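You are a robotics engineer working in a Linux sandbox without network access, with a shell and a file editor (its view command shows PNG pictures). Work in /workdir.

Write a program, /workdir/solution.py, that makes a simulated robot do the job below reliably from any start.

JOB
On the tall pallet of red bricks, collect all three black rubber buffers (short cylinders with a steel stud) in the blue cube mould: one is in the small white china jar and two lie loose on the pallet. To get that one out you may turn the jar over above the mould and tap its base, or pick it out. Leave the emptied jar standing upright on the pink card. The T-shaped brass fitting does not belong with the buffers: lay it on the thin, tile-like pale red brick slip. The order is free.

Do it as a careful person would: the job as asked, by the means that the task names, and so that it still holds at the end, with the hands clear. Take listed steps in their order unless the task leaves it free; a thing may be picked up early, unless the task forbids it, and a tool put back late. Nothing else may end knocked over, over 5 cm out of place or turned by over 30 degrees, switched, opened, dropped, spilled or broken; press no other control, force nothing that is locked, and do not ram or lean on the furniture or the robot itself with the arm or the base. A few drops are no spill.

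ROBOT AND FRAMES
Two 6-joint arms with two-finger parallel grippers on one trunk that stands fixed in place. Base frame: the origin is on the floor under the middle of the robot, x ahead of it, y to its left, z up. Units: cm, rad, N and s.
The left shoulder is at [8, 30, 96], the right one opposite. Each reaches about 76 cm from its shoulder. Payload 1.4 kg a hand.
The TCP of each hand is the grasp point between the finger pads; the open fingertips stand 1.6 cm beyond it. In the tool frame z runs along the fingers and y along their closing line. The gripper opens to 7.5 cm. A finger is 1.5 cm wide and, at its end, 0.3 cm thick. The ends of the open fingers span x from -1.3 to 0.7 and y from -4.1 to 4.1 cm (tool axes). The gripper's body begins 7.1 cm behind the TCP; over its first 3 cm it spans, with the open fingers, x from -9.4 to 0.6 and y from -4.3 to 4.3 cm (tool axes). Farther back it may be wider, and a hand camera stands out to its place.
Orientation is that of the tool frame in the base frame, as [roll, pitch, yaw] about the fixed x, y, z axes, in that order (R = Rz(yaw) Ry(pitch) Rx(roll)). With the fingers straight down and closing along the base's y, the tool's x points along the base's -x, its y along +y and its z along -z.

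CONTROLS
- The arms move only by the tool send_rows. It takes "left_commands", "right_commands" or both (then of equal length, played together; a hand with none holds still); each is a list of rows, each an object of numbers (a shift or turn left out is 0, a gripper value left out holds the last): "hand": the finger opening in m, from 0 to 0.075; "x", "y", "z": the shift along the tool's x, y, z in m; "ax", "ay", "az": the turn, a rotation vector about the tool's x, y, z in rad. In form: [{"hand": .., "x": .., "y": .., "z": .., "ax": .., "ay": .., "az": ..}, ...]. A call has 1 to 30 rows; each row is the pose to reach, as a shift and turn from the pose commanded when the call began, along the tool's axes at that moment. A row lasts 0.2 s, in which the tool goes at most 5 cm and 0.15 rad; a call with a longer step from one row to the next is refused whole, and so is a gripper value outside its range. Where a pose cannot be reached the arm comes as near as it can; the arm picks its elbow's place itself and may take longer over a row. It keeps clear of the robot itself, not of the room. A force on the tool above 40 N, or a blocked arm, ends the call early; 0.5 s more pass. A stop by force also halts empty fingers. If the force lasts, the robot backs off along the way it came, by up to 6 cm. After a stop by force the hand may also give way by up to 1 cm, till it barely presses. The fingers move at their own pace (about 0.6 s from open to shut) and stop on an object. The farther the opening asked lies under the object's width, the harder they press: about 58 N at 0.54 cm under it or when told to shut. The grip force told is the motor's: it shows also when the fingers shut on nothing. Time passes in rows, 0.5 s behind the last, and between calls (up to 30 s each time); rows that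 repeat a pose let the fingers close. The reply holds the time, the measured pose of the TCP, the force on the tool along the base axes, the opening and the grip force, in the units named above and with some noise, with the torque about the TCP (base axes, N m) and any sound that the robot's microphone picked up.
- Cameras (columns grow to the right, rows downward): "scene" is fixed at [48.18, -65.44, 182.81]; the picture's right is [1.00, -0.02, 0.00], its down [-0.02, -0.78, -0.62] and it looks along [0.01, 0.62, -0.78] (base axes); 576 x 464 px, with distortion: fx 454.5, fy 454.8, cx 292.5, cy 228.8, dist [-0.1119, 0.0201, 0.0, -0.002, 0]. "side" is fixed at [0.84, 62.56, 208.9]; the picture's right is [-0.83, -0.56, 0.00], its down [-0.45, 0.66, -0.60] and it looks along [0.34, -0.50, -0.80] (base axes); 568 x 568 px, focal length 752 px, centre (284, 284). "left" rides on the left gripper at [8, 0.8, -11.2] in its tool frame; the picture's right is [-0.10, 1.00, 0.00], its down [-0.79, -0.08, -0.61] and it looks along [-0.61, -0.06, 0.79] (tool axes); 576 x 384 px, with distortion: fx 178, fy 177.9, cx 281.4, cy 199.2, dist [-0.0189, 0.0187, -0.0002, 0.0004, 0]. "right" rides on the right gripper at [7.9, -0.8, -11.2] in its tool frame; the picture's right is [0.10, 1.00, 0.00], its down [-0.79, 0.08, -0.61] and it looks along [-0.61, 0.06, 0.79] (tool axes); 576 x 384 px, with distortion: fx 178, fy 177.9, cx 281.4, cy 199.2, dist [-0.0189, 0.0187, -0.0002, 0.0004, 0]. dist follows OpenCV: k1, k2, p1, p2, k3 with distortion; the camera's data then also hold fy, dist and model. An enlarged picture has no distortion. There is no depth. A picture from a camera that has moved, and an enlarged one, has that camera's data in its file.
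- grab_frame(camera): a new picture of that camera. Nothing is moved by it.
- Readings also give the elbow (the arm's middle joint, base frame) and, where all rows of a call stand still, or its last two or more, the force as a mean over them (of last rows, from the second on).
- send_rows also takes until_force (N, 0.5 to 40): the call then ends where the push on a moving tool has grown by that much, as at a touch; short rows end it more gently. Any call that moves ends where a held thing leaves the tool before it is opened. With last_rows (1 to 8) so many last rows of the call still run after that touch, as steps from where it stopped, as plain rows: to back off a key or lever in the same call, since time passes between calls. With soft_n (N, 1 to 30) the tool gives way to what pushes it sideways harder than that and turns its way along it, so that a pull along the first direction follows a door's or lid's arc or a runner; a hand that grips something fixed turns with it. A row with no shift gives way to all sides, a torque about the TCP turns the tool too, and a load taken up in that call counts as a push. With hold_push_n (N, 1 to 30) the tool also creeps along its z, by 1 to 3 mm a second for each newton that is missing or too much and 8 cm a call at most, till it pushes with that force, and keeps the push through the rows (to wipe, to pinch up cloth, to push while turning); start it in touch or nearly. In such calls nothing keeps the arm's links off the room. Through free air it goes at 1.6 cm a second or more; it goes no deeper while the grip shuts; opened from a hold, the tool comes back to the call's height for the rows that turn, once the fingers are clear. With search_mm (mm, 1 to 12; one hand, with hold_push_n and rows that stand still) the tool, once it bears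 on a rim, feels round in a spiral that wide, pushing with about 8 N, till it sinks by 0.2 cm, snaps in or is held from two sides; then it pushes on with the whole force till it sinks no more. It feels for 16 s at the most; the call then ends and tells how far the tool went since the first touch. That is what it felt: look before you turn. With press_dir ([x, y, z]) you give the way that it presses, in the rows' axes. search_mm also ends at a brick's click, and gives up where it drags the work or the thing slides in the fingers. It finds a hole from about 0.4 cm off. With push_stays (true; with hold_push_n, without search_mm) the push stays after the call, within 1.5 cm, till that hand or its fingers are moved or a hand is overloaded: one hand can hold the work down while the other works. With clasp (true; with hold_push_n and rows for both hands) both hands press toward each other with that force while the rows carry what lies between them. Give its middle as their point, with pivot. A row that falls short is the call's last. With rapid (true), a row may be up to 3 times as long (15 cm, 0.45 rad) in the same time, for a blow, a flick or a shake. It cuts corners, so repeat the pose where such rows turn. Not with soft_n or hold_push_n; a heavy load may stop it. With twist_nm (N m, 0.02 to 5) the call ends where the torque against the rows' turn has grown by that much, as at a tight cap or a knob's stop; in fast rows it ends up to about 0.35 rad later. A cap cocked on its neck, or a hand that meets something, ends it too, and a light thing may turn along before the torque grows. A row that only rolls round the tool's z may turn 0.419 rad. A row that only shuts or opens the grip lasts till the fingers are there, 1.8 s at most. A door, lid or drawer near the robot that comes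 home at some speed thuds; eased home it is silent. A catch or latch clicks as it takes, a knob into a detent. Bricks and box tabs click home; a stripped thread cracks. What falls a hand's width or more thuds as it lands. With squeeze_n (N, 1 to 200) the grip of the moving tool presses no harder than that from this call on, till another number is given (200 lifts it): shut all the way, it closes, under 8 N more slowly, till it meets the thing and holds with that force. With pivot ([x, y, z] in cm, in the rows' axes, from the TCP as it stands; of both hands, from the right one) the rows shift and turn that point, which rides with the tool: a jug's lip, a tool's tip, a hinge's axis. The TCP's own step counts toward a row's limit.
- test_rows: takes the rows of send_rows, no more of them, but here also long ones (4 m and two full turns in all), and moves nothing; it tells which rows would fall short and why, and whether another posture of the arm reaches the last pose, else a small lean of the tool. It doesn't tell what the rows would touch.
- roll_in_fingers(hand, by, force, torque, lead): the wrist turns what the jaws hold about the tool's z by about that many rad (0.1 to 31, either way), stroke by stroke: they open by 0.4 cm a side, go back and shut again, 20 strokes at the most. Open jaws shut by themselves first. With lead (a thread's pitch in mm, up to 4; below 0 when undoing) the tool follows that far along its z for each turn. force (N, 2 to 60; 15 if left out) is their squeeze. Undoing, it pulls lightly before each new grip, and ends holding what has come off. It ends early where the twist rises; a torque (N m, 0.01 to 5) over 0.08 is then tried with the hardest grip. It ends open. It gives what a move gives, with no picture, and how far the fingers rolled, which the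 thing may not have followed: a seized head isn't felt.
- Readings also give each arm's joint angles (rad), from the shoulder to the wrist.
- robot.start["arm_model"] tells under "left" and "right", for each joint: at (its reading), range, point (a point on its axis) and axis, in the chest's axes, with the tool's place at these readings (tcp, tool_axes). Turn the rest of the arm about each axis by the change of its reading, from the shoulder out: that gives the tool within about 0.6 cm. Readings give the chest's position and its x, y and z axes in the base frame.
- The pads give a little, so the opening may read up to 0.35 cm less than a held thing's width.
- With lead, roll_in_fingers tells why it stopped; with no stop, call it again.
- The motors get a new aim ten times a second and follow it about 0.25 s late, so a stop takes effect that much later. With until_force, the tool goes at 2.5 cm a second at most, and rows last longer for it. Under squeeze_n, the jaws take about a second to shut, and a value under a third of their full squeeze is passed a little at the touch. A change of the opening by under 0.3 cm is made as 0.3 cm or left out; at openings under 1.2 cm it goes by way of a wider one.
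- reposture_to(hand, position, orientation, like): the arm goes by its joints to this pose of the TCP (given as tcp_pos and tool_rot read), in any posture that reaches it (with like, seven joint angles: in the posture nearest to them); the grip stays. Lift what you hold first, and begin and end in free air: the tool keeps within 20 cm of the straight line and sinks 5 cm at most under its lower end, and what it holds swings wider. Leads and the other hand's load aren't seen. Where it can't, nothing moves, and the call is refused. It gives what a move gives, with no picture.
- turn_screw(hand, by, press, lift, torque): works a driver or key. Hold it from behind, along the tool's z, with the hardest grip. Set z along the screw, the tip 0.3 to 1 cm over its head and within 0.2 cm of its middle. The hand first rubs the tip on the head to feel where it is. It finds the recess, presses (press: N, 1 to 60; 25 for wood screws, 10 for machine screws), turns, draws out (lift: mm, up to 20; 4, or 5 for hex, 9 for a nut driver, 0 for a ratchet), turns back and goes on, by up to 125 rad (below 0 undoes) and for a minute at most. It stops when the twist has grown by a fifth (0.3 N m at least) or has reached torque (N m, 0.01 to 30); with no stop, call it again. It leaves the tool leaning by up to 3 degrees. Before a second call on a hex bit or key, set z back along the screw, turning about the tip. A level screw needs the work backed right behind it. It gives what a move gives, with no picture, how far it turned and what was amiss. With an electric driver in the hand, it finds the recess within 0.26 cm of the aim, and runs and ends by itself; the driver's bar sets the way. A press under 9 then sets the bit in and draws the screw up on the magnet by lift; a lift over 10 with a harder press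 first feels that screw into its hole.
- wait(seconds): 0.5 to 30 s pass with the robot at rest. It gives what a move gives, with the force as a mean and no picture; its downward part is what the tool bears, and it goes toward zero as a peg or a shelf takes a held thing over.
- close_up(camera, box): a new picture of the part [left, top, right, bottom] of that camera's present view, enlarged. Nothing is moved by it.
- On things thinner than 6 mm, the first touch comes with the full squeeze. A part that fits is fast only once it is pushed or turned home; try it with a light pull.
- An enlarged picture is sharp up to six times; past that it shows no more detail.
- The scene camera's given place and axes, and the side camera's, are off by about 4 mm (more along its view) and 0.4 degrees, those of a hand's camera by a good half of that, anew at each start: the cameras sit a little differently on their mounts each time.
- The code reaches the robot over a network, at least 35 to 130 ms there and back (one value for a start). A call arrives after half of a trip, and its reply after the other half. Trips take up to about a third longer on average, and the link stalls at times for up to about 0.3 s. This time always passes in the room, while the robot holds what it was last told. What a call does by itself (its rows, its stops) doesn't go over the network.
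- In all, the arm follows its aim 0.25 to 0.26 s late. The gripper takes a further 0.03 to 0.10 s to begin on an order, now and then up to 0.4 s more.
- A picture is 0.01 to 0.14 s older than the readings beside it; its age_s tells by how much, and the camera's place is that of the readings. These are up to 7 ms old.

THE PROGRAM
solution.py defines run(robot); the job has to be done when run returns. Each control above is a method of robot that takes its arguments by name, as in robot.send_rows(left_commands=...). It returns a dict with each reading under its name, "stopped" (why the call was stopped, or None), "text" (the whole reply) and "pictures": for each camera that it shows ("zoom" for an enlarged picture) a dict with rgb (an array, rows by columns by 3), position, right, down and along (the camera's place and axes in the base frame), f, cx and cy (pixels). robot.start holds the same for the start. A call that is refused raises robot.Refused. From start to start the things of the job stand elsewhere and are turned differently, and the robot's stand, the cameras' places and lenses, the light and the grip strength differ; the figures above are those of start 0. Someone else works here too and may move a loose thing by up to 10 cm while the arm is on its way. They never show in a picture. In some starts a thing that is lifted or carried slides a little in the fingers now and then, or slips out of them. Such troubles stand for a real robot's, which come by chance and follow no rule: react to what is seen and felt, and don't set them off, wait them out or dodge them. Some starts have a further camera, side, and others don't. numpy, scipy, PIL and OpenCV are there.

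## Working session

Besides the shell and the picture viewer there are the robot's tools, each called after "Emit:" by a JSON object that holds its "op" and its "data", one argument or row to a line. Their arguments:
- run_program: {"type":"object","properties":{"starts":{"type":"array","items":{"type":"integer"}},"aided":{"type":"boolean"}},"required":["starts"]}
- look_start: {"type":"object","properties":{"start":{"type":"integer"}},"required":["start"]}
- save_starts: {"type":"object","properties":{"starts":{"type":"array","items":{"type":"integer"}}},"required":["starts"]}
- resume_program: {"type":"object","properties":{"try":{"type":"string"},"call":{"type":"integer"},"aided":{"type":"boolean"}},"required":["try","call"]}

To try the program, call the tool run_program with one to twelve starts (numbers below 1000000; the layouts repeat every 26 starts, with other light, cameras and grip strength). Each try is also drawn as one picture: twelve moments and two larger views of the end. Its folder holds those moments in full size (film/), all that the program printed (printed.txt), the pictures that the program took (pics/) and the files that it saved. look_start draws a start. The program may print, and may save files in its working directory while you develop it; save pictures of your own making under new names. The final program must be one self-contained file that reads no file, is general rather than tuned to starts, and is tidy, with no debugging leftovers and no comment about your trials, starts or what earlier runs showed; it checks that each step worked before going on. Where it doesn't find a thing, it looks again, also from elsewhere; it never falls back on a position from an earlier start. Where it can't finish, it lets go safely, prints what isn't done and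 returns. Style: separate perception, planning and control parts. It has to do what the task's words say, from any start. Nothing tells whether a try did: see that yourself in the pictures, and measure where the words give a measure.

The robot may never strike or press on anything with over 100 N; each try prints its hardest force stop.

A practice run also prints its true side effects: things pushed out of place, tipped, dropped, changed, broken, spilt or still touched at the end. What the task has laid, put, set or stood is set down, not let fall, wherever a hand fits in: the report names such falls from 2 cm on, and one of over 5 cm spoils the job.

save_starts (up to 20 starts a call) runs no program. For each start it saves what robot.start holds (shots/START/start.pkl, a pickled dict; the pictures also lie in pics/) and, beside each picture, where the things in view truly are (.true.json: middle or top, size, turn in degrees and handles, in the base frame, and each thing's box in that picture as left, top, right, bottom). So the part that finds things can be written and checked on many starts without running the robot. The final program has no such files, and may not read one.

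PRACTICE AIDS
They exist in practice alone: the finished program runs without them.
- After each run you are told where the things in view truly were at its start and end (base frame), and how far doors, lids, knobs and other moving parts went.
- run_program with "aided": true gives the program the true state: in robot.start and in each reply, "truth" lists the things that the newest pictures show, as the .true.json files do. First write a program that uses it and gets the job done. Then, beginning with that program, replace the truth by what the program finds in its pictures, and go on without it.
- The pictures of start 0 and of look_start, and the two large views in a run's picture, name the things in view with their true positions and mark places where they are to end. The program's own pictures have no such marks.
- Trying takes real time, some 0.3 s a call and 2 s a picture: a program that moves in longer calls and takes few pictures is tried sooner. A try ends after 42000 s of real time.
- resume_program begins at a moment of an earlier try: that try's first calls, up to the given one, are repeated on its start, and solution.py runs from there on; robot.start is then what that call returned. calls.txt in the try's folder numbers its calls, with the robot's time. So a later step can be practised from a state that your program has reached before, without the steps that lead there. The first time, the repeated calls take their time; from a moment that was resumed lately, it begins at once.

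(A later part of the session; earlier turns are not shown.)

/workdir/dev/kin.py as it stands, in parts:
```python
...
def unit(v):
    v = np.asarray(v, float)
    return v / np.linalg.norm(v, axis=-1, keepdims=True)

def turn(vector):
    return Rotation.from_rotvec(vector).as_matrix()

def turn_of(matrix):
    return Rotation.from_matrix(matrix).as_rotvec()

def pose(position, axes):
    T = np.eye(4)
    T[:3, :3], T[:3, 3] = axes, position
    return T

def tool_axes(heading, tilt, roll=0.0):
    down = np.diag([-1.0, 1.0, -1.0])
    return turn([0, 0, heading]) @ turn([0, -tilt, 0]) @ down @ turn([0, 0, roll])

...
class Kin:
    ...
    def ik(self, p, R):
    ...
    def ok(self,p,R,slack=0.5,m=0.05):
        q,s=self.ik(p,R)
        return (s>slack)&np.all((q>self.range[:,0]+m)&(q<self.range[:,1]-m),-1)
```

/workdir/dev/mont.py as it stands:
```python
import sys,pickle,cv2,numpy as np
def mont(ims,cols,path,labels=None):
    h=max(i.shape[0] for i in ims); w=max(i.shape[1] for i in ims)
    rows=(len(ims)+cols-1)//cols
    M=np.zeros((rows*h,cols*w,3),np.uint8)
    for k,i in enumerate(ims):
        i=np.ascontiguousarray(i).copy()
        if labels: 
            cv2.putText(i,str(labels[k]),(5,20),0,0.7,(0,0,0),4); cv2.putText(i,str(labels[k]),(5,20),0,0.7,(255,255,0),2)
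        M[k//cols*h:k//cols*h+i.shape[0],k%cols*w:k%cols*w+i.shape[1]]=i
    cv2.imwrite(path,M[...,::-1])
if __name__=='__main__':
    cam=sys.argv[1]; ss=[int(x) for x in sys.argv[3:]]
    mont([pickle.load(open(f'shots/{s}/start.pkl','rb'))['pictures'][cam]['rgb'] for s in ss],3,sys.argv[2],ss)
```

```bash
cd /workdir; cat > dev/base.py <<'E'

import cv2, pickle
np.set_printoptions(precision=3,suppress=True,linewidth=200)
def proj(p,X):
    d=np.asarray(X,float)-p['position']
    x,y,z=d@p['right'],d@p['down'],d@p['along']
    x=x/z;y=y/z
    if 'dist' in p:
        k=p['dist']; r2=x*x+y*y; s=1+k[0]*r2+k[1]*r2*r2
        x,y=x*s+2*k[2]*x*y+k[3]*(r2+2*x*x),y*s+k[2]*(r2+2*y*y)+2*k[3]*x*y
    return p['cx']+p['f']*x,p['cy']+p.get('fy',p['f'])*y,z
LOG=[]
def zoom(robot,cam,X,rad,p=None,tag=''):
    p=p or robot.start['pictures'][cam]
    u,v,z=proj(p,X); h=rad*p['f']/z
    H,W=p['rgb'].shape[:2]
    try:
        r=robot.close_up(camera=cam,box=[int(max(0,u-h)),int(max(0,v-h)),int(min(W,u+h)),int(min(H,v+h))])
        LOG.append((tag,cam,r))
        return r
    except robot.Refused as e: print('refused',e)
def save(): pickle.dump(LOG,open('log.pkl','wb'))
class Arm:
    def __init__(s,robot,side):
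        s.robot=robot;s.side=side
        st=robot.start
        s.kin=Kin(st['arm_model'][side],np.array(st['chest position']))
        s.read(st); s.cmd=s.T.copy()
    def read(s,r):
        s.r=r
        s.T=pose(r[s.side+'_tcp_pos'],Rotation.from_euler('xyz',r[s.side+'_tool_rot']).as_matrix())
        s.q=np.array(r[s.side+'_joint angles'])[s.kin.keep]
    def move(s,p,R,step=3.0,astep=0.12,hand=None,hold=0,show=True,**kw):
        p=np.array(p,float)
        d=p-s.cmd[:3,3]; w=turn_of(s.cmd[:3,:3].T@R)
        n=max(1,int(np.ceil(max(np.linalg.norm(d)/step,np.linalg.norm(w)/astep))))
        d=s.cmd[:3,:3].T@d/100
        rows=[]
        for i in list(range(1,n+1))+[n]*hold:
            t=i/n
            rows.append(dict(zip(('x','y','z','ax','ay','az'),map(float,np.r_[d*t,w*t]))))
            if hand is not None: rows[-1]['hand']=hand/100
        r=s.robot.send_rows(**{s.side+'_commands':rows},**kw)
        s.cmd=pose(p,R); s.read(r)
        if show: print(s.side,'cmd',p,'err',s.T[:3,3]-p,'rot',np.degrees(turn_of(s.T[:3,:3]@R.T)),'dq',np.degrees(s.q-s.kin.ik(p,R)[0]),'F',r[s.side+'_force'],'w',r[s.side+'_gripper_width'],r[s.side+'_finger_force'],r['stopped'] or '')
        return r
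    def go(s,x,y,z,tilt,roll=0,dh=0,**kw):
        hd=np.arctan2(y-s.kin.base[1],x-s.kin.base[0])+np.radians(dh)
        R=tool_axes(hd,np.radians(tilt),np.radians(roll))
        if not s.kin.ok(np.array([x,y,z]),R,0.1,0.01): print('NOT OK',x,y,z,tilt)
        return s.move([x,y,z],R,**kw)
    def look(s,tag=''):
        r=s.robot.grab_frame(camera=s.side); LOG.append((tag,s.side,r,s.r)); return r['pictures'][s.side]
E
cat > dev/e1.py <<'E'
def run(robot):
    L=Arm(robot,'left'); Rr=Arm(robot,'right')
    L.go(31,30,100,10); L.go(34,30,116,45)
    Rr.go(31,-30,100,10); Rr.go(34,-30,116,45)
    C=robot.start['pictures']['scene']['position']
    P=np.array([44,32,124.])
    L.go(*P,70)
    v=unit(C-P+[0,0,0])
    for nm,off in (('side',0),('edge',np.pi/2)):
        z=unit(np.array([1,0,0.])-v*v[0]); y=v; x=np.cross(y,z)
        R=np.stack([x,y,z],1)@turn([0,0,off])
        print(L.kin.ik(P,R),L.kin.ok(P,R))
        for w in (7.5,1.0):
            L.move(P,R,hand=w,hold=4)
            r=zoom(robot,'scene',P-R[:,2]*6,11,tag=nm); LOG.append(('pose',L.T))
    L.go(40,30,120,60,hand=7.5)
    for a in [(45,25,112,35),(50,25,108,40),(50,26,103,40),(54,25,106,50),(48,15,115,50),(52,6,114,50),(60,10,118,75),(42,20,110,30)]:
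        L.go(*a); p=L.look('L')
        r=robot.close_up(camera='left',box=[144,60,432,252]); LOG.append(('Lz','left',r))
    print(r.keys())
    L.go(36,30,116,45)
    for a in [(45,-15,112,40),(52,-9,110,48),(52,-9,106,45),(52,-22,108,40),(50,0,116,60)]:
        Rr.go(*a); p=Rr.look('R')
        r=robot.close_up(camera='right',box=[144,60,432,252]); LOG.append(('Rz','right',r))
    save()
E
cat dev/kin.py dev/base.py dev/e1.py > solution.py
```

```text
(no output)
```

Emit:
{"op": "run_program", "data": {
  "starts": [7]
}}

```text
start 7: the program ran to its end; ended at 45 s after 54 calls; force stops 0; side effects: none; picture: runs/004_start7/film.png
truly, at the start (base frame, cm): rubber buffer middle [52.8, -9.5, 97.7], turned 90.0 degrees; empty cube mould middle [52.4, 5.5, 99.9], turned 90.0 degrees; rubber buffer middle [52.0, 27.5, 96.9], turned 90.0 degrees; rubber buffer middle [60.1, 25.0, 96.9], turned 90.0 degrees; sugar bowl middle [52.8, -9.5, 97.7], turned 90.0 degrees; index card middle [52.7, -22.5, 94.6], turned 90.0 degrees; brass tee middle [52.3, 18.5, 95.5], turned 90.0 degrees; brick slip middle [72.8, -1.1, 106.6], turned 151.0 degrees; facing brick middle [71.9, -25.2, 100.0], turned 180.0 degrees; facing brick middle [72.2, -31.8, 100.1], turned 179.0 degrees; facing brick middle [71.8, -38.4, 100.1], turned 180.0 degrees; facing brick middle [71.9, -18.6, 100.1], turned 179.0 degrees
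truly, at the end (base frame, cm): rubber buffer middle [52.8, -9.5, 97.7], turned 90.0 degrees; empty cube mould middle [52.4, 5.5, 99.9], turned 90.0 degrees; rubber buffer middle [52.0, 27.5, 96.9], turned 90.0 degrees; rubber buffer middle [60.1, 25.0, 96.9], turned 90.0 degrees; sugar bowl middle [52.8, -9.5, 97.7], turned 90.0 degrees; index card middle [52.7, -22.5, 94.6], turned 90.0 degrees; brass tee middle [52.3, 18.5, 95.5], turned 90.0 degrees; brick slip middle [72.8, -1.1, 106.6], turned 151.0 degrees; facing brick middle [72.1, -5.4, 100.1], turned 180.0 degrees; facing brick middle [72.4, 1.2, 100.1], turned 179.0 degrees; facing brick middle [72.1, 7.8, 100.0], turned 180.0 degrees; facing brick middle [72.2, -12.0, 100.1], turned 180.0 degrees; facing brick middle [72.2, -18.1, 108.5], turned -179.0 degrees; facing brick middle [72.5, 14.4, 100.0], turned 180.0 degrees; facing brick middle [71.9, -18.6, 100.1], turned 179.0 degrees; facing brick middle [71.9, -25.2, 100.0], turned 180.0 degrees
left cmd [ 40.  30. 120.] err [ 0.09 -1.69  1.25] rot [-29.736  -0.052  -0.675] dq [-11.564   0.202   1.521  -3.236 -25.305  20.402] F [2.3, 0.6, 3.3] w 7.5 0.0 
left cmd [ 45.  25. 112.] err [ 0.03 -4.79  5.07] rot [-29.847  -1.311  -0.273] dq [ -5.411  -0.416  -4.407  -2.38  -26.799  14.501] F [-3.8, -0.2, -3.5] w 7.5 0.0 
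left cmd [ 50.  25. 108.] err [-0.38 -6.97  6.  ] rot [-30.238  -0.911  -1.038] dq [ -1.265  -1.065  -4.932  -2.223 -23.304  19.485] F [0.1, 0.3, 1.6] w 7.5 0.0 
left cmd [ 50.  26. 103.] err [ 0.1  -9.63  5.5 ] rot [-30.055  -0.027  -0.981] dq [  2.717   0.019  -5.367  -2.242 -20.611  22.178] F [6.1, -1.2, 4.0] w 7.5 0.0 
left cmd [ 54.  25. 106.] err [-0.32 -8.35  6.24] rot [-29.794  -0.385  -1.462] dq [  1.849  -0.39   -6.134  -1.264 -17.402  24.297] F [4.6, 0.1, 3.6] w 7.5 0.1 
left cmd [ 48.  15. 115.] err [-0.19 -1.82  9.79] rot [-30.171  -1.112  -0.257] dq [ -7.677   1.328 -14.223  -0.737 -22.501  20.   ] F [-6.6, 1.0, -9.0] w 7.5 0.1 
left cmd [ 52.   6. 114.] err [-2.29  2.61 12.54] rot [-30.256   0.37    2.921] dq [-10.25   -0.697 -20.479   5.996 -21.069  20.114] F [-3.0, 0.7, -3.0] w 7.5 0.0 
left cmd [ 60.  10. 118.] err [-2.42  4.05  9.32] rot [-29.765   1.343   2.421] dq [ -8.805  -6.788  -2.809  -0.235 -11.386  27.618] F [5.9, -1.8, 4.9] w 7.5 0.1 
left cmd [ 42.  20. 110.] err [-2.68 -1.9   6.18] rot [-29.775   0.549   2.983] dq [ -9.907  -7.129   0.409  -1.13  -28.175  11.006] F [2.4, -1.3, 0.4] w 7.5 0.1 
dict_keys(['stopped', 'text', '1.99 times; it has an f, cx and cy of its own', 'pictures'])
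left cmd [ 36.  30. 116.] err [-3.35 -0.47  0.78] rot [-29.715   0.472   3.121] dq [-19.815  -4.755   4.945   2.95  -32.468   8.487] F [3.5, 0.3, 3.4] w 7.5 0.1 
right cmd [ 45. -15. 112.] err [-0.04 -0.14  0.14] rot [ 0.258 -0.752 -0.576] dq [-0.    -0.996  1.305 -1.138  0.422  0.412] F [-1.4, -1.7, -0.7] w 7.5 0.2 
right cmd [ 52.  -9. 110.] err [-0.02 -0.32  0.26] rot [ 0.132 -0.144 -0.376] dq [-0.351 -0.4    0.119  0.061  0.135  0.123] F [3.4, 1.3, 3.6] w 7.5 0.1 
right cmd [ 52.  -9. 106.] err [ 0.04 -0.14  0.68] rot [ 0.335 -0.389 -0.241] dq [-0.237 -0.115 -1.128  0.601 -0.094  0.123] F [0.8, -0.7, 3.8] w 7.5 0.1 
right cmd [ 52. -22. 108.] err [ 0.03  0.14 -0.56] rot [-0.345  0.528  0.389] dq [ 0.229  0.401  0.574 -0.429  0.02  -0.391] F [2.9, 1.3, -0.3] w 7.5 0.0 
right cmd [ 50.   0. 116.] err [-0.11 -0.3   0.08] rot [ 0.357  0.114 -0.689] dq [-0.189 -0.777  0.983 -0.343  0.194  0.522] F [-8.3, -5.1, -6.5] w 7.5 0.1
```

```bash
cd /workdir; R=runs/004_start7; head -12 $R/printed.txt; ls $R; cat > dev/lib.py <<'E'
import sys; sys.path.insert(0,'/workdir/dev')
exec(open('/workdir/dev/kin.py').read()); exec(open('/workdir/dev/base.py').read())
from mont import mont
E
python3 - <<'E'
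exec(open('dev/lib.py').read())
L=pickle.load(open('runs/004_start7/log.pkl','rb'))
ims=[]
for i in range(0,8,2):
    p=L[i][2]['pictures']['zoom']; T=L[i+1][1]
    im=np.clip((p['rgb']/255.)**0.6*255,0,255).astype(np.uint8)
    S=1.5; im=cv2.resize(im,None,fx=S,fy=S)
    def P(a):
        u,v,_=proj(p,T[:3,:3]@np.array(a,float)+T[:3,3]); return int(u*S),int(v*S)
    for a in range(-10,11,2):
        for z in range(-16,3,2):
            cv2.circle(im,P((a,0,z) if i<4 else (0,a,z)),2 if (a or z) else 5,(255,0,0),-1)
    ims.append(im)
mont(ims,2,'v/a.png')
E
```

```text
left cmd [ 31.  30. 100.] err [ 0.09  0.19 -0.44] rot [0.031 0.718 0.326] dq [-0.393  0.701  0.353 -0.371  0.013 -0.164] F [0.3, 0.2, -1.0] w 7.5 0.2 
left cmd [ 34.  30. 116.] err [-0.04 -0.02 -0.59] rot [-0.067  1.226  0.142] dq [0.125 0.3   0.658 0.234 0.134 0.179] F [2.3, 2.4, 2.8] w 7.5 0.0 
right cmd [ 31. -30. 100.] err [-0.05 -0.12 -0.42] rot [-0.203  0.775 -0.   ] dq [-0.153  0.54   0.447 -0.188  0.187 -0.153] F [-1.9, 0.0, -3.4] w 7.5 0.0 
right cmd [ 34. -30. 116.] err [-0.15  0.02 -0.53] rot [-0.355  0.995  0.147] dq [ 0.198 -0.091  0.921  0.134  0.317 -0.153] F [-2.1, 0.5, -4.9] w 7.5 0.2 
left cmd [ 44.  32. 124.] err [-0.25 -0.38 -0.28] rot [-0.05   0.384 -0.487] dq [ 0.616 -0.484  0.733  0.16   0.02   0.003] F [-2.8, -2.1, -2.5] w 7.5 0.2 
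(array([ 0.096, -0.487,  2.046, -0.021,  1.687, -1.006]), np.float64(19.654881643984968)) True
left cmd [ 44.  32. 124.] err [ 0.08  0.21 -0.2 ] rot [-0.18   0.325  0.662] dq [-0.104  0.296 -0.028  0.129  0.614  0.135] F [2.3, 0.5, 2.1] w 7.5 0.1 
left cmd [ 44.  32. 124.] err [ 0.09  0.22 -0.21] rot [-0.18   0.421  0.601] dq [-0.104  0.296 -0.028  0.129  0.614  0.135] F [1.5, -0.5, 1.1] w 1.01 0.1 
(array([ 0.033, -0.518,  2.305, -0.249,  1.625, -2.575]), np.float64(25.144350484564416)) False
left cmd [ 44.  32. 124.] err [ 0.15 -0.15  0.04] rot [-30.204  -0.273  -0.957] dq [ 4.404  0.835 -4.647  4.199  4.318 30.143] F [4.9, -1.0, 3.3] w 7.5 0.0 
left cmd [ 44.  32. 124.] err [ 0.17 -0.1   0.04] rot [-30.147  -0.241  -1.068] dq [ 4.175  0.835 -4.647  4.199  4.089 30.029] F [0.6, -1.0, 1.9] w 1.04 0.0 
left cmd [ 40.  30. 120.] err [ 0.09 -1.69  1.25] rot [-29.736  -0.052  -0.675] dq [-11.564   0.202   1.521  -3.236 -25.305  20.402] F [2.3, 0.6, 3.3] w 7.5 0.0 
calls.txt
film
film.png
log.pkl
pics
printed.txt
solution.py
```

View /workdir/v/a.png

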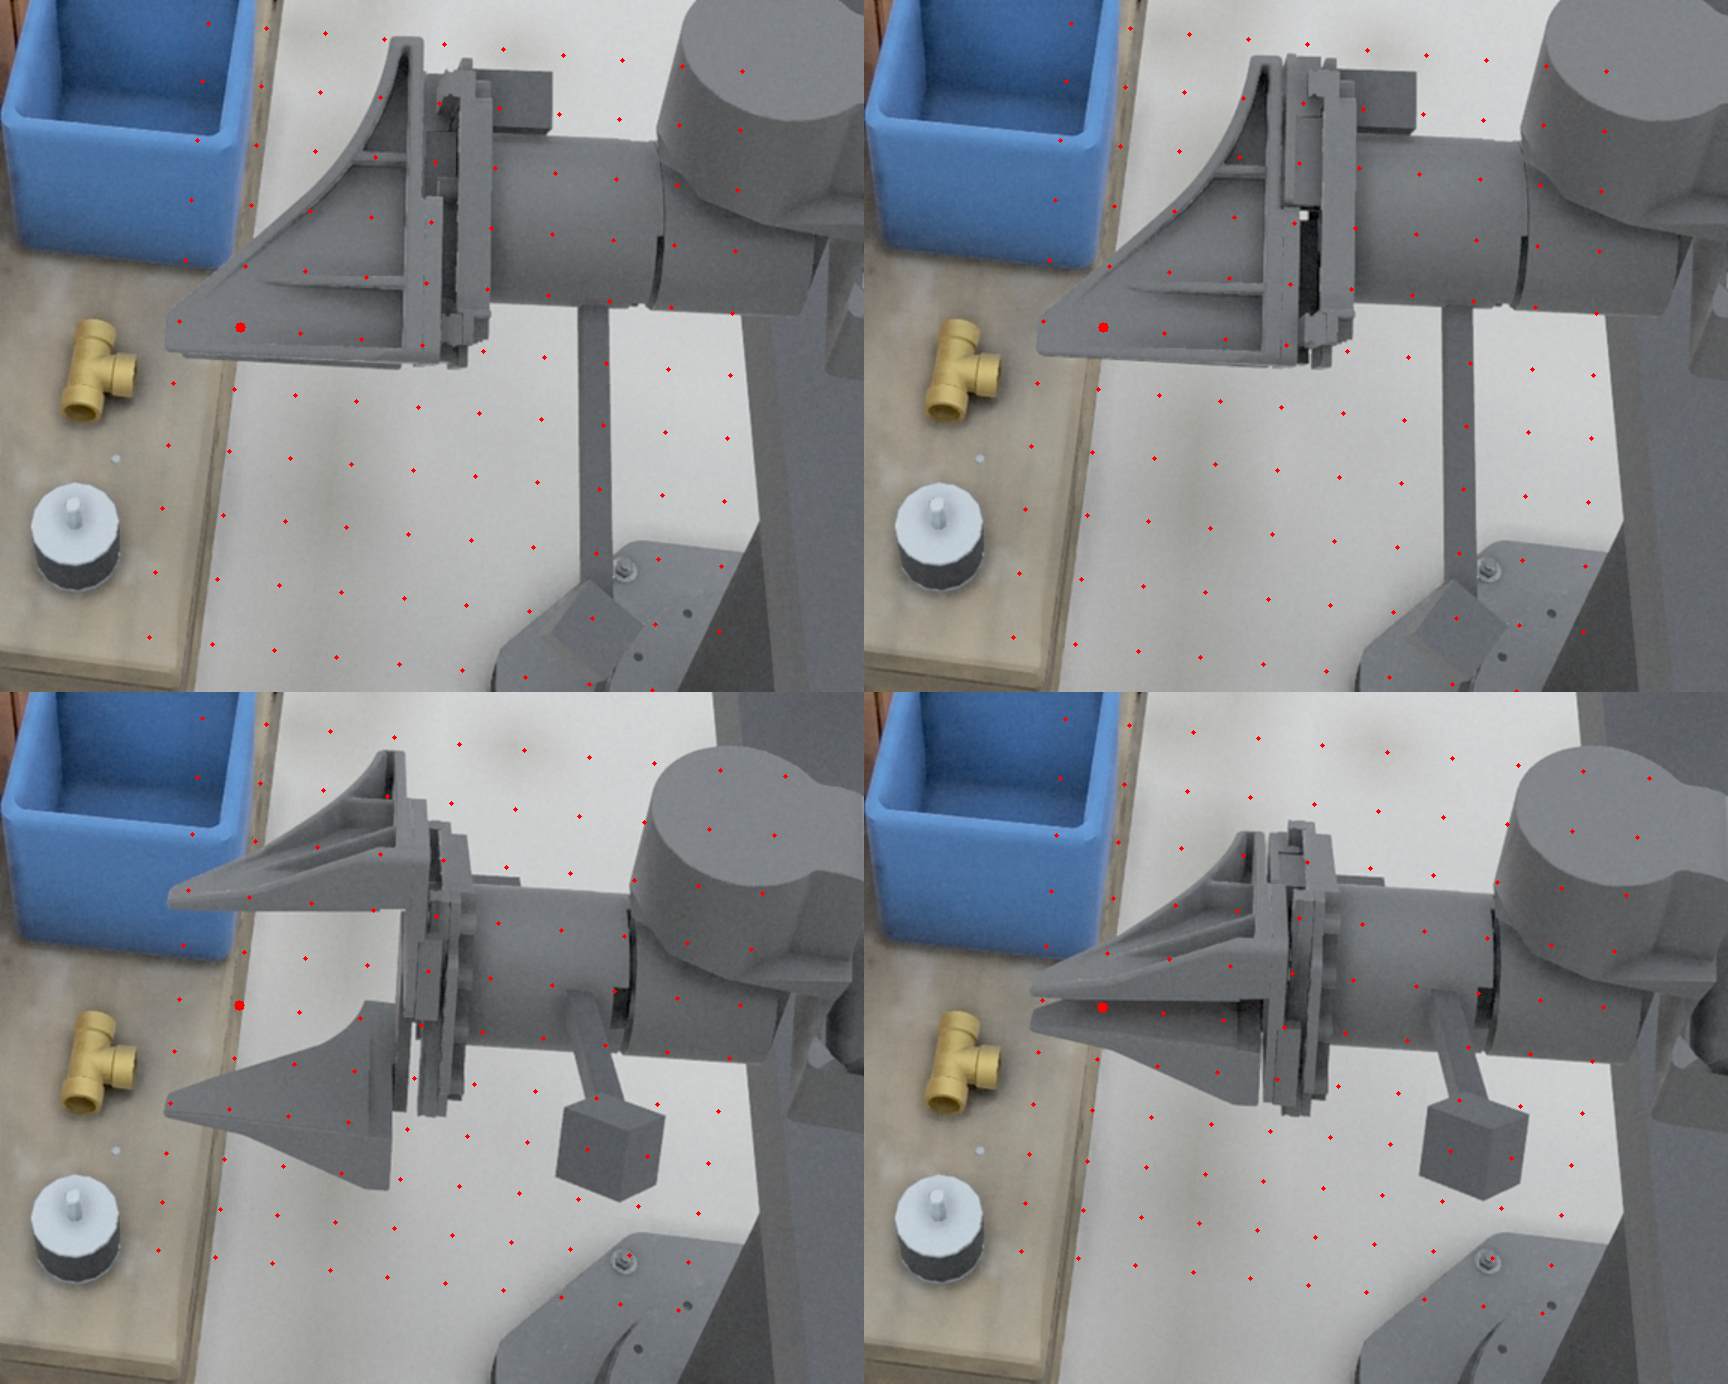

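```bash
cd /workdir
python3 - <<'E'
exec(open('dev/lib.py').read())
L=pickle.load(open('runs/004_start7/log.pkl','rb'))
ims=[list(l[2]['pictures'].values())[0]['rgb'] for l in L if l[0] in('R','Rz')]
ims+=[list(l[2]['pictures'].values())[0]['rgb'] for l in L if l[0] in('L',)][1:3]
mont([i for i in ims],3,'v/a.png')
print({k:v for k,v in [l for l in L if l[0]=='Rz'][0][2]['pictures']['zoom'].items() if k!='rgb'})
print({k:v for k,v in [l for l in L if l[0]=='R'][0][2]['pictures']['right'].items() if k!='rgb'})
print([l for l in L if l[0]=='R'][0][2].keys())
E
```

```text
{'position': array([ 32.79, -20.63, 115.35]), 'right': array([-0.418,  0.906, -0.065]), 'down': array([0.158, 0.143, 0.977]), 'along': array([ 0.895,  0.398, -0.202]), 'f': 354.2, 'cx': 275.2, 'cy': 278.2, 'age_s': 0.015}
{'position': array([ 32.78, -20.65, 115.38]), 'right': array([-0.418,  0.906, -0.065]), 'down': array([0.157, 0.143, 0.977]), 'along': array([ 0.895,  0.398, -0.202]), 'f': 178.0, 'cx': 281.4, 'cy': 199.2, 'fy': 177.9, 'dist': array([-0.019,  0.019, -0.   ,  0.   ,  0.   ]), 'model': 'radial', 'age_s': 0.045}
dict_keys(['stopped', 'text', 'taken', 'pictures'])
```

View /workdir/v/a.png

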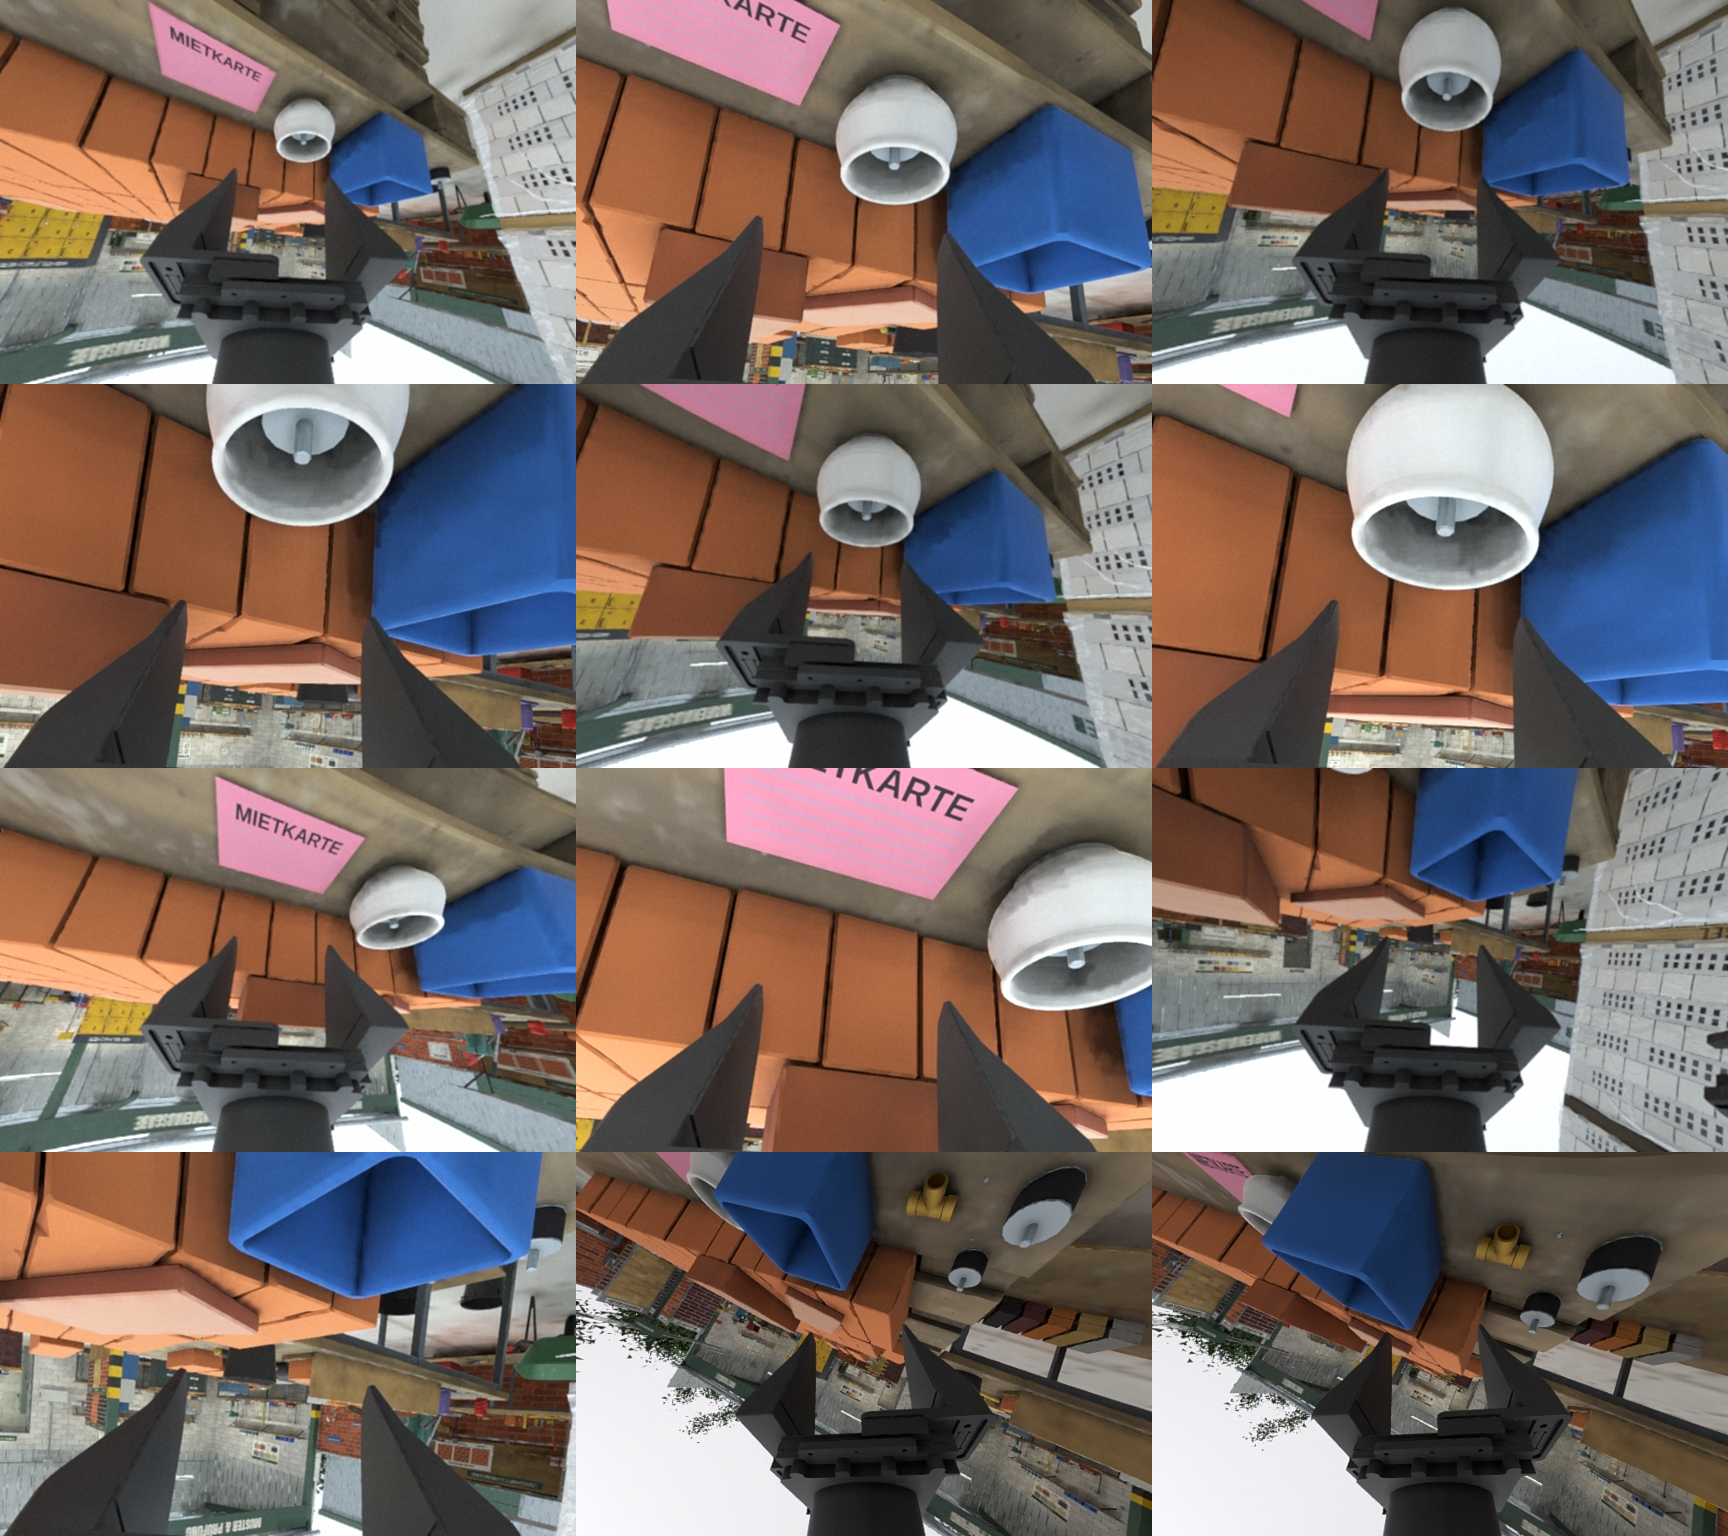

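```bash
cd /workdir; cat > dev/e2.py <<'E'
def mint(A,x,y,z):
    hd=np.arctan2(y-A.kin.base[1],x-A.kin.base[0])
    for t in range(0,100):
        if A.kin.ok(np.array([x,y,z]),tool_axes(hd,np.radians(t)),1.0,0.08): return t
def run(robot):
    L=Arm(robot,'left'); Rr=Arm(robot,'right')
    tr={}
    for t in robot.start['truth']: tr.setdefault(t['name'],[]).append(t)
    LOG.append(('truth',robot.start['truth']))
    for A in (L,Rr):
        p=A.T[:3,3]
        A.go(p[0],p[1],max(p[2],100),15,show=False); A.go(34,p[1],116,45,show=False)
    def over(A,c,dz,back=0,extra=0,rad=6,name='',roll=0):
        c=np.array(c); u=unit(np.r_[c[:2]-A.kin.base[:2],0]); p=c+[0,0,dz]-u*back
        t=mint(A,*p)
        if t is None: return
        A.go(*p,t+extra,roll=roll,show=False,hold=2)
        pic=A.look(name)
        zoom(robot,A.side,c,rad,pic,tag=name+'z')
    m=np.array(tr['empty cube mould'][0]['centre']); j=np.array(tr['sugar bowl'][0]['centre'])
    bs=[np.array(t['centre']) for t in tr['rubber buffer'] if t['foot_top_z'][0]<95]
    tee=np.array(tr['brass tee'][0]['centre']); card=np.array(tr['index card'][0]['centre']); slip=np.array(tr['brick slip'][0]['centre'])
    for b in bs:
        over(L,b,14,4,name='buf',rad=4); over(L,b,8,0,name='buf',rad=4); over(L,b,5.5,0,name='buf',rad=4); over(L,b,14,4,name='buf',rad=4)
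    over(L,tee,14,4,name='tee',rad=4); over(L,tee,8,0,name='tee',rad=4); over(L,tee,18,4,name='tee',rad=4)
    over(L,m,16,6,name='mould',rad=10); over(L,m,12,0,name='mould',rad=10); over(L,m,20,0,name='mould',rad=10)
    over(L,slip,16,16,name='slip',rad=12)
    L.go(34,30,120,50,show=False)
    over(Rr,m,16,6,name='mould',rad=10); over(Rr,m,12,0,name='mould',rad=10)
    over(Rr,slip,16,16,name='slip',rad=12)
    over(Rr,j,16,2,name='jar');over(Rr,j,11,0,name='jar');over(Rr,j,7,0,name='jar'); over(Rr,j,7,12,name='jar',extra=25)
    over(Rr,card,14,2,name='card',rad=9); over(Rr,card,9,0,name='card',rad=9)
    save()
E
cat dev/kin.py dev/base.py dev/e2.py > solution.py
```

```text
(no output)
```

Emit:
{"op": "run_program", "data": {
  "starts": [7,1,12],
  "aided": true
}}

```text
start 7: the program ran to its end; ended at 55 s after 77 calls; force stops 0; side effects: none; picture: runs/005_start7/film.png
truly, at the start (base frame, cm): rubber buffer middle [52.8, -9.5, 97.7], turned 90.0 degrees; empty cube mould middle [52.4, 5.5, 99.9], turned 90.0 degrees; rubber buffer middle [52.0, 27.5, 96.9], turned 90.0 degrees; rubber buffer middle [60.1, 25.0, 96.9], turned 90.0 degrees; sugar bowl middle [52.8, -9.5, 97.7], turned 90.0 degrees; index card middle [52.7, -22.5, 94.6], turned 90.0 degrees; brass tee middle [52.3, 18.5, 95.5], turned 90.0 degrees; brick slip middle [72.8, -1.1, 106.6], turned 151.0 degrees; facing brick middle [71.9, -25.2, 100.0], turned 180.0 degrees; facing brick middle [72.2, -31.8, 100.1], turned 179.0 degrees; facing brick middle [71.8, -38.4, 100.1], turned 180.0 degrees; facing brick middle [71.9, -18.6, 100.1], turned 179.0 degrees
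truly, at the end (base frame, cm): rubber buffer middle [52.8, -9.5, 97.7], turned 90.0 degrees; empty cube mould middle [52.4, 5.5, 99.9], turned 90.0 degrees; rubber buffer middle [52.0, 27.5, 96.9], turned 90.0 degrees; rubber buffer middle [60.1, 25.0, 96.9], turned 90.0 degrees; sugar bowl middle [52.8, -9.5, 97.7], turned 90.0 degrees; index card middle [52.7, -22.5, 94.6], turned 90.0 degrees; brass tee middle [52.3, 18.5, 95.5], turned 90.0 degrees; brick slip middle [72.8, -1.1, 106.6], turned 151.0 degrees; facing brick middle [71.9, -25.2, 100.0], turned 180.0 degrees; facing brick middle [71.9, -18.6, 100.1], turned 179.0 degrees; facing brick middle [72.2, -18.1, 108.5], turned -179.0 degrees; facing brick middle [72.2, -31.8, 100.1], turned 179.0 degrees; facing brick middle [72.2, -12.0, 100.1], turned 180.0 degrees; facing brick middle [71.8, -38.4, 100.1], turned 180.0 degrees; facing brick middle [72.1, -5.4, 100.1], turned 180.0 degrees; facing brick middle [72.1, -45.0, 100.1], turned 179.0 degrees

start 1: the program ran to its end; ended at 54 s after 77 calls; force stops 0; side effects: none; picture: runs/005_start1/film.png
truly, at the start (base frame, cm): rubber buffer middle [52.1, -16.8, 97.7], turned 86.0 degrees; empty cube mould middle [51.9, -0.6, 99.9], turned -18.0 degrees; rubber buffer middle [59.1, 22.4, 96.9], turned -83.0 degrees; rubber buffer middle [73.0, 19.3, 96.9], turned -92.0 degrees; sugar bowl middle [52.1, -16.8, 97.7], turned 86.0 degrees; index card middle [49.9, -32.0, 94.6], turned 130.0 degrees; brass tee middle [49.9, 11.4, 95.5], turned 166.0 degrees; brick slip middle [72.7, -9.7, 106.6], turned 148.0 degrees; facing brick middle [70.3, -33.7, 100.0], turned 176.0 degrees; facing brick middle [70.7, -27.2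, 100.1], turned 176.0 degrees; facing brick middle [70.1, -40.3, 100.1], turned 176.0 degrees; facing brick middle [71.4, -20.5, 100.1], turned 176.0 degrees; facing brick middle [69.4, -46.8, 100.1], turned 176.0 degrees
truly, at the end (base frame, cm): rubber buffer middle [52.1, -16.8, 97.7], turned 86.0 degrees; empty cube mould middle [51.9, -0.6, 99.9], turned -18.0 degrees; rubber buffer middle [59.1, 22.3, 96.9], turned -83.0 degrees; rubber buffer middle [73.0, 19.3, 96.9], turned -92.0 degrees; sugar bowl middle [52.1, -16.8, 97.7], turned 86.0 degrees; index card middle [49.9, -32.0, 94.6], turned 130.0 degrees; brass tee middle [49.9, 11.4, 95.5], turned 166.0 degrees; brick slip middle [72.7, -9.7, 106.6], turned 148.0 degrees; facing brick middle [70.3, -33.7, 100.0], turned 176.0 degrees; facing brick middle [70.7, -27.2, 100.1], turned 176.0 degrees; facing brick middle [70.1, -40.3, 100.1], turned 176.0 degrees; facing brick middle [71.0, -26.6, 108.5], turned 178.0 degrees; facing brick middle [71.4, -20.5, 100.1], turned 176.0 degrees; facing brick middle [69.4, -46.8, 100.1], turned 176.0 degrees; facing brick middle [71.6, -13.9, 100.1], turned 176.0 degrees; facing brick middle [69.2, -53.5, 100.1], turned 176.0 degrees
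refused -58 is not a number from 0 to 384

start 12: the program ran to its end; ended at 54 s after 77 calls; force stops 0; side effects: none; picture: runs/005_start12/film.png
truly, at the start (base frame, cm): rubber buffer middle [51.9, -9.8, 97.7], turned 84.0 degrees; empty cube mould middle [52.9, 5.1, 99.9], turned 84.0 degrees; rubber buffer middle [54.7, 27.1, 96.9], turned 84.0 degrees; rubber buffer middle [62.6, 23.7, 96.9], turned 84.0 degrees; sugar bowl middle [51.9, -9.8, 97.7], turned 84.0 degrees; index card middle [50.5, -22.8, 94.6], turned 84.0 degrees; brass tee middle [54.2, 18.1, 95.5], turned 84.0 degrees; brick slip middle [72.7, -3.5, 106.6], turned 146.0 degrees; facing brick middle [69.0, -34.0, 100.1], turned 174.0 degrees; facing brick middle [68.0, -40.4, 100.1], turned 174.0 degrees; facing brick middle [69.4, -27.3, 100.0], turned 174.0 degrees; facing brick middle [70.0, -20.8, 100.1], turned 174.0 degrees; facing brick middle [67.6, -47.1, 100.1], turned 174.0 degrees; facing brick middle [66.8, -53.6, 100.1], turned 174.0 degrees
truly, at the end (base frame, cm): rubber buffer middle [51.9, -9.8, 97.7], turned 84.0 degrees; empty cube mould middle [52.9, 5.1, 99.9], turned 84.0 degrees; rubber buffer middle [52.2, 24.2, 96.9], turned 81.0 degrees; rubber buffer middle [62.6, 23.7, 96.9], turned 84.0 degrees; sugar bowl middle [51.9, -9.8, 97.7], turned 84.0 degrees; index card middle [50.5, -22.8, 94.6], turned 84.0 degrees; brass tee middle [54.2, 18.1, 95.5], turned 84.0 degrees; brick slip middle [72.7, -3.5, 106.6], turned 146.0 degrees; facing brick middle [69.4, -27.3, 100.0], turned 174.0 degrees; facing brick middle [70.0, -20.8, 100.1], turned 174.0 degrees; facing brick middle [70.4, -20.3, 108.5], turned 176.0 degrees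; facing brick middle [69.0, -34.0, 100.1], turned 174.0 degrees; facing brick middle [71.0, -14.2, 100.1], turned 174.0 degrees; facing brick middle [68.0, -40.4, 100.1], turned 174.0 degrees; facing brick middle [71.5, -7.7, 100.1], turned 174.0 degrees; facing brick middle [67.6, -47.1, 100.1], turned 174.0 degrees
refused -1 is not a number from 0 to 384
```

```bash
cd /workdir; python3 - <<'E'
exec(open('dev/lib.py').read())
L=pickle.load(open('runs/005_start7/log.pkl','rb'))
Z=[l for l in L if l[0].endswith('z')]
print([l[0] for l in Z])
sel=[1,2,6,8,9,12,14,16,19,20,21,23]
mont([Z[i][2]['pictures']['zoom']['rgb'][::-1,::-1] for i in sel],3,'v/a.png',[(i,Z[i][0]) for i in sel])
L=pickle.load(open('runs/005_start12/log.pkl','rb'))
for l in L[1:]:
    if l[0] in('buf','tee'): print(l[0],l[3]['left_tcp_pos'],[t['centre'] for t in l[2]['truth'] if t['name']=='rubber buffer'])
E
```

```text
['bufz', 'bufz', 'bufz', 'bufz', 'bufz', 'bufz', 'bufz', 'bufz', 'teez', 'teez', 'teez', 'mouldz', 'mouldz', 'mouldz', 'slipz', 'mouldz', 'mouldz', 'slipz', 'jarz', 'jarz', 'jarz', 'jarz', 'cardz', 'cardz']
buf [50.7, 27.38, 111.19] [[51.9, -9.8, 97.7], [54.7, 27.1, 96.9], [62.6, 23.7, 96.9]]
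buf [54.2, 27.11, 105.25] [[51.9, -9.8, 97.7], [52.2, 24.2, 96.9], [62.6, 23.7, 96.9]]
buf [54.43, 27.07, 102.79] [[51.9, -9.8, 97.7], [52.2, 24.2, 96.9], [62.6, 23.7, 96.9]]
buf [51.08, 27.26, 110.35] [[51.9, -9.8, 97.7], [52.2, 24.2, 96.9], [62.6, 23.7, 96.9]]
buf [58.6, 24.06, 111.19] [[51.9, -9.8, 97.7], [52.2, 24.2, 96.9], [62.6, 23.7, 96.9]]
buf [62.39, 23.68, 105.29] [[51.9, -9.8, 97.7], [52.2, 24.2, 96.9], [62.6, 23.7, 96.9]]
buf [62.57, 23.63, 102.84] [[51.9, -9.8, 97.7], [52.2, 24.2, 96.9], [62.6, 23.7, 96.9]]
buf [59.03, 24.06, 109.95] [[51.9, -9.8, 97.7], [52.2, 24.2, 96.9], [62.6, 23.7, 96.9]]
tee [50.65, 19.18, 109.51] [[51.9, -9.8, 97.7], [52.2, 24.2, 96.9], [62.6, 23.7, 96.9]]
tee [54.12, 18.19, 103.99] [[51.9, -9.8, 97.7], [52.2, 24.2, 96.9], [62.6, 23.7, 96.9]]
tee [50.72, 19.08, 112.91] [[51.9, -9.8, 97.7], [52.2, 24.2, 96.9], [62.6, 23.7, 96.9]]
```

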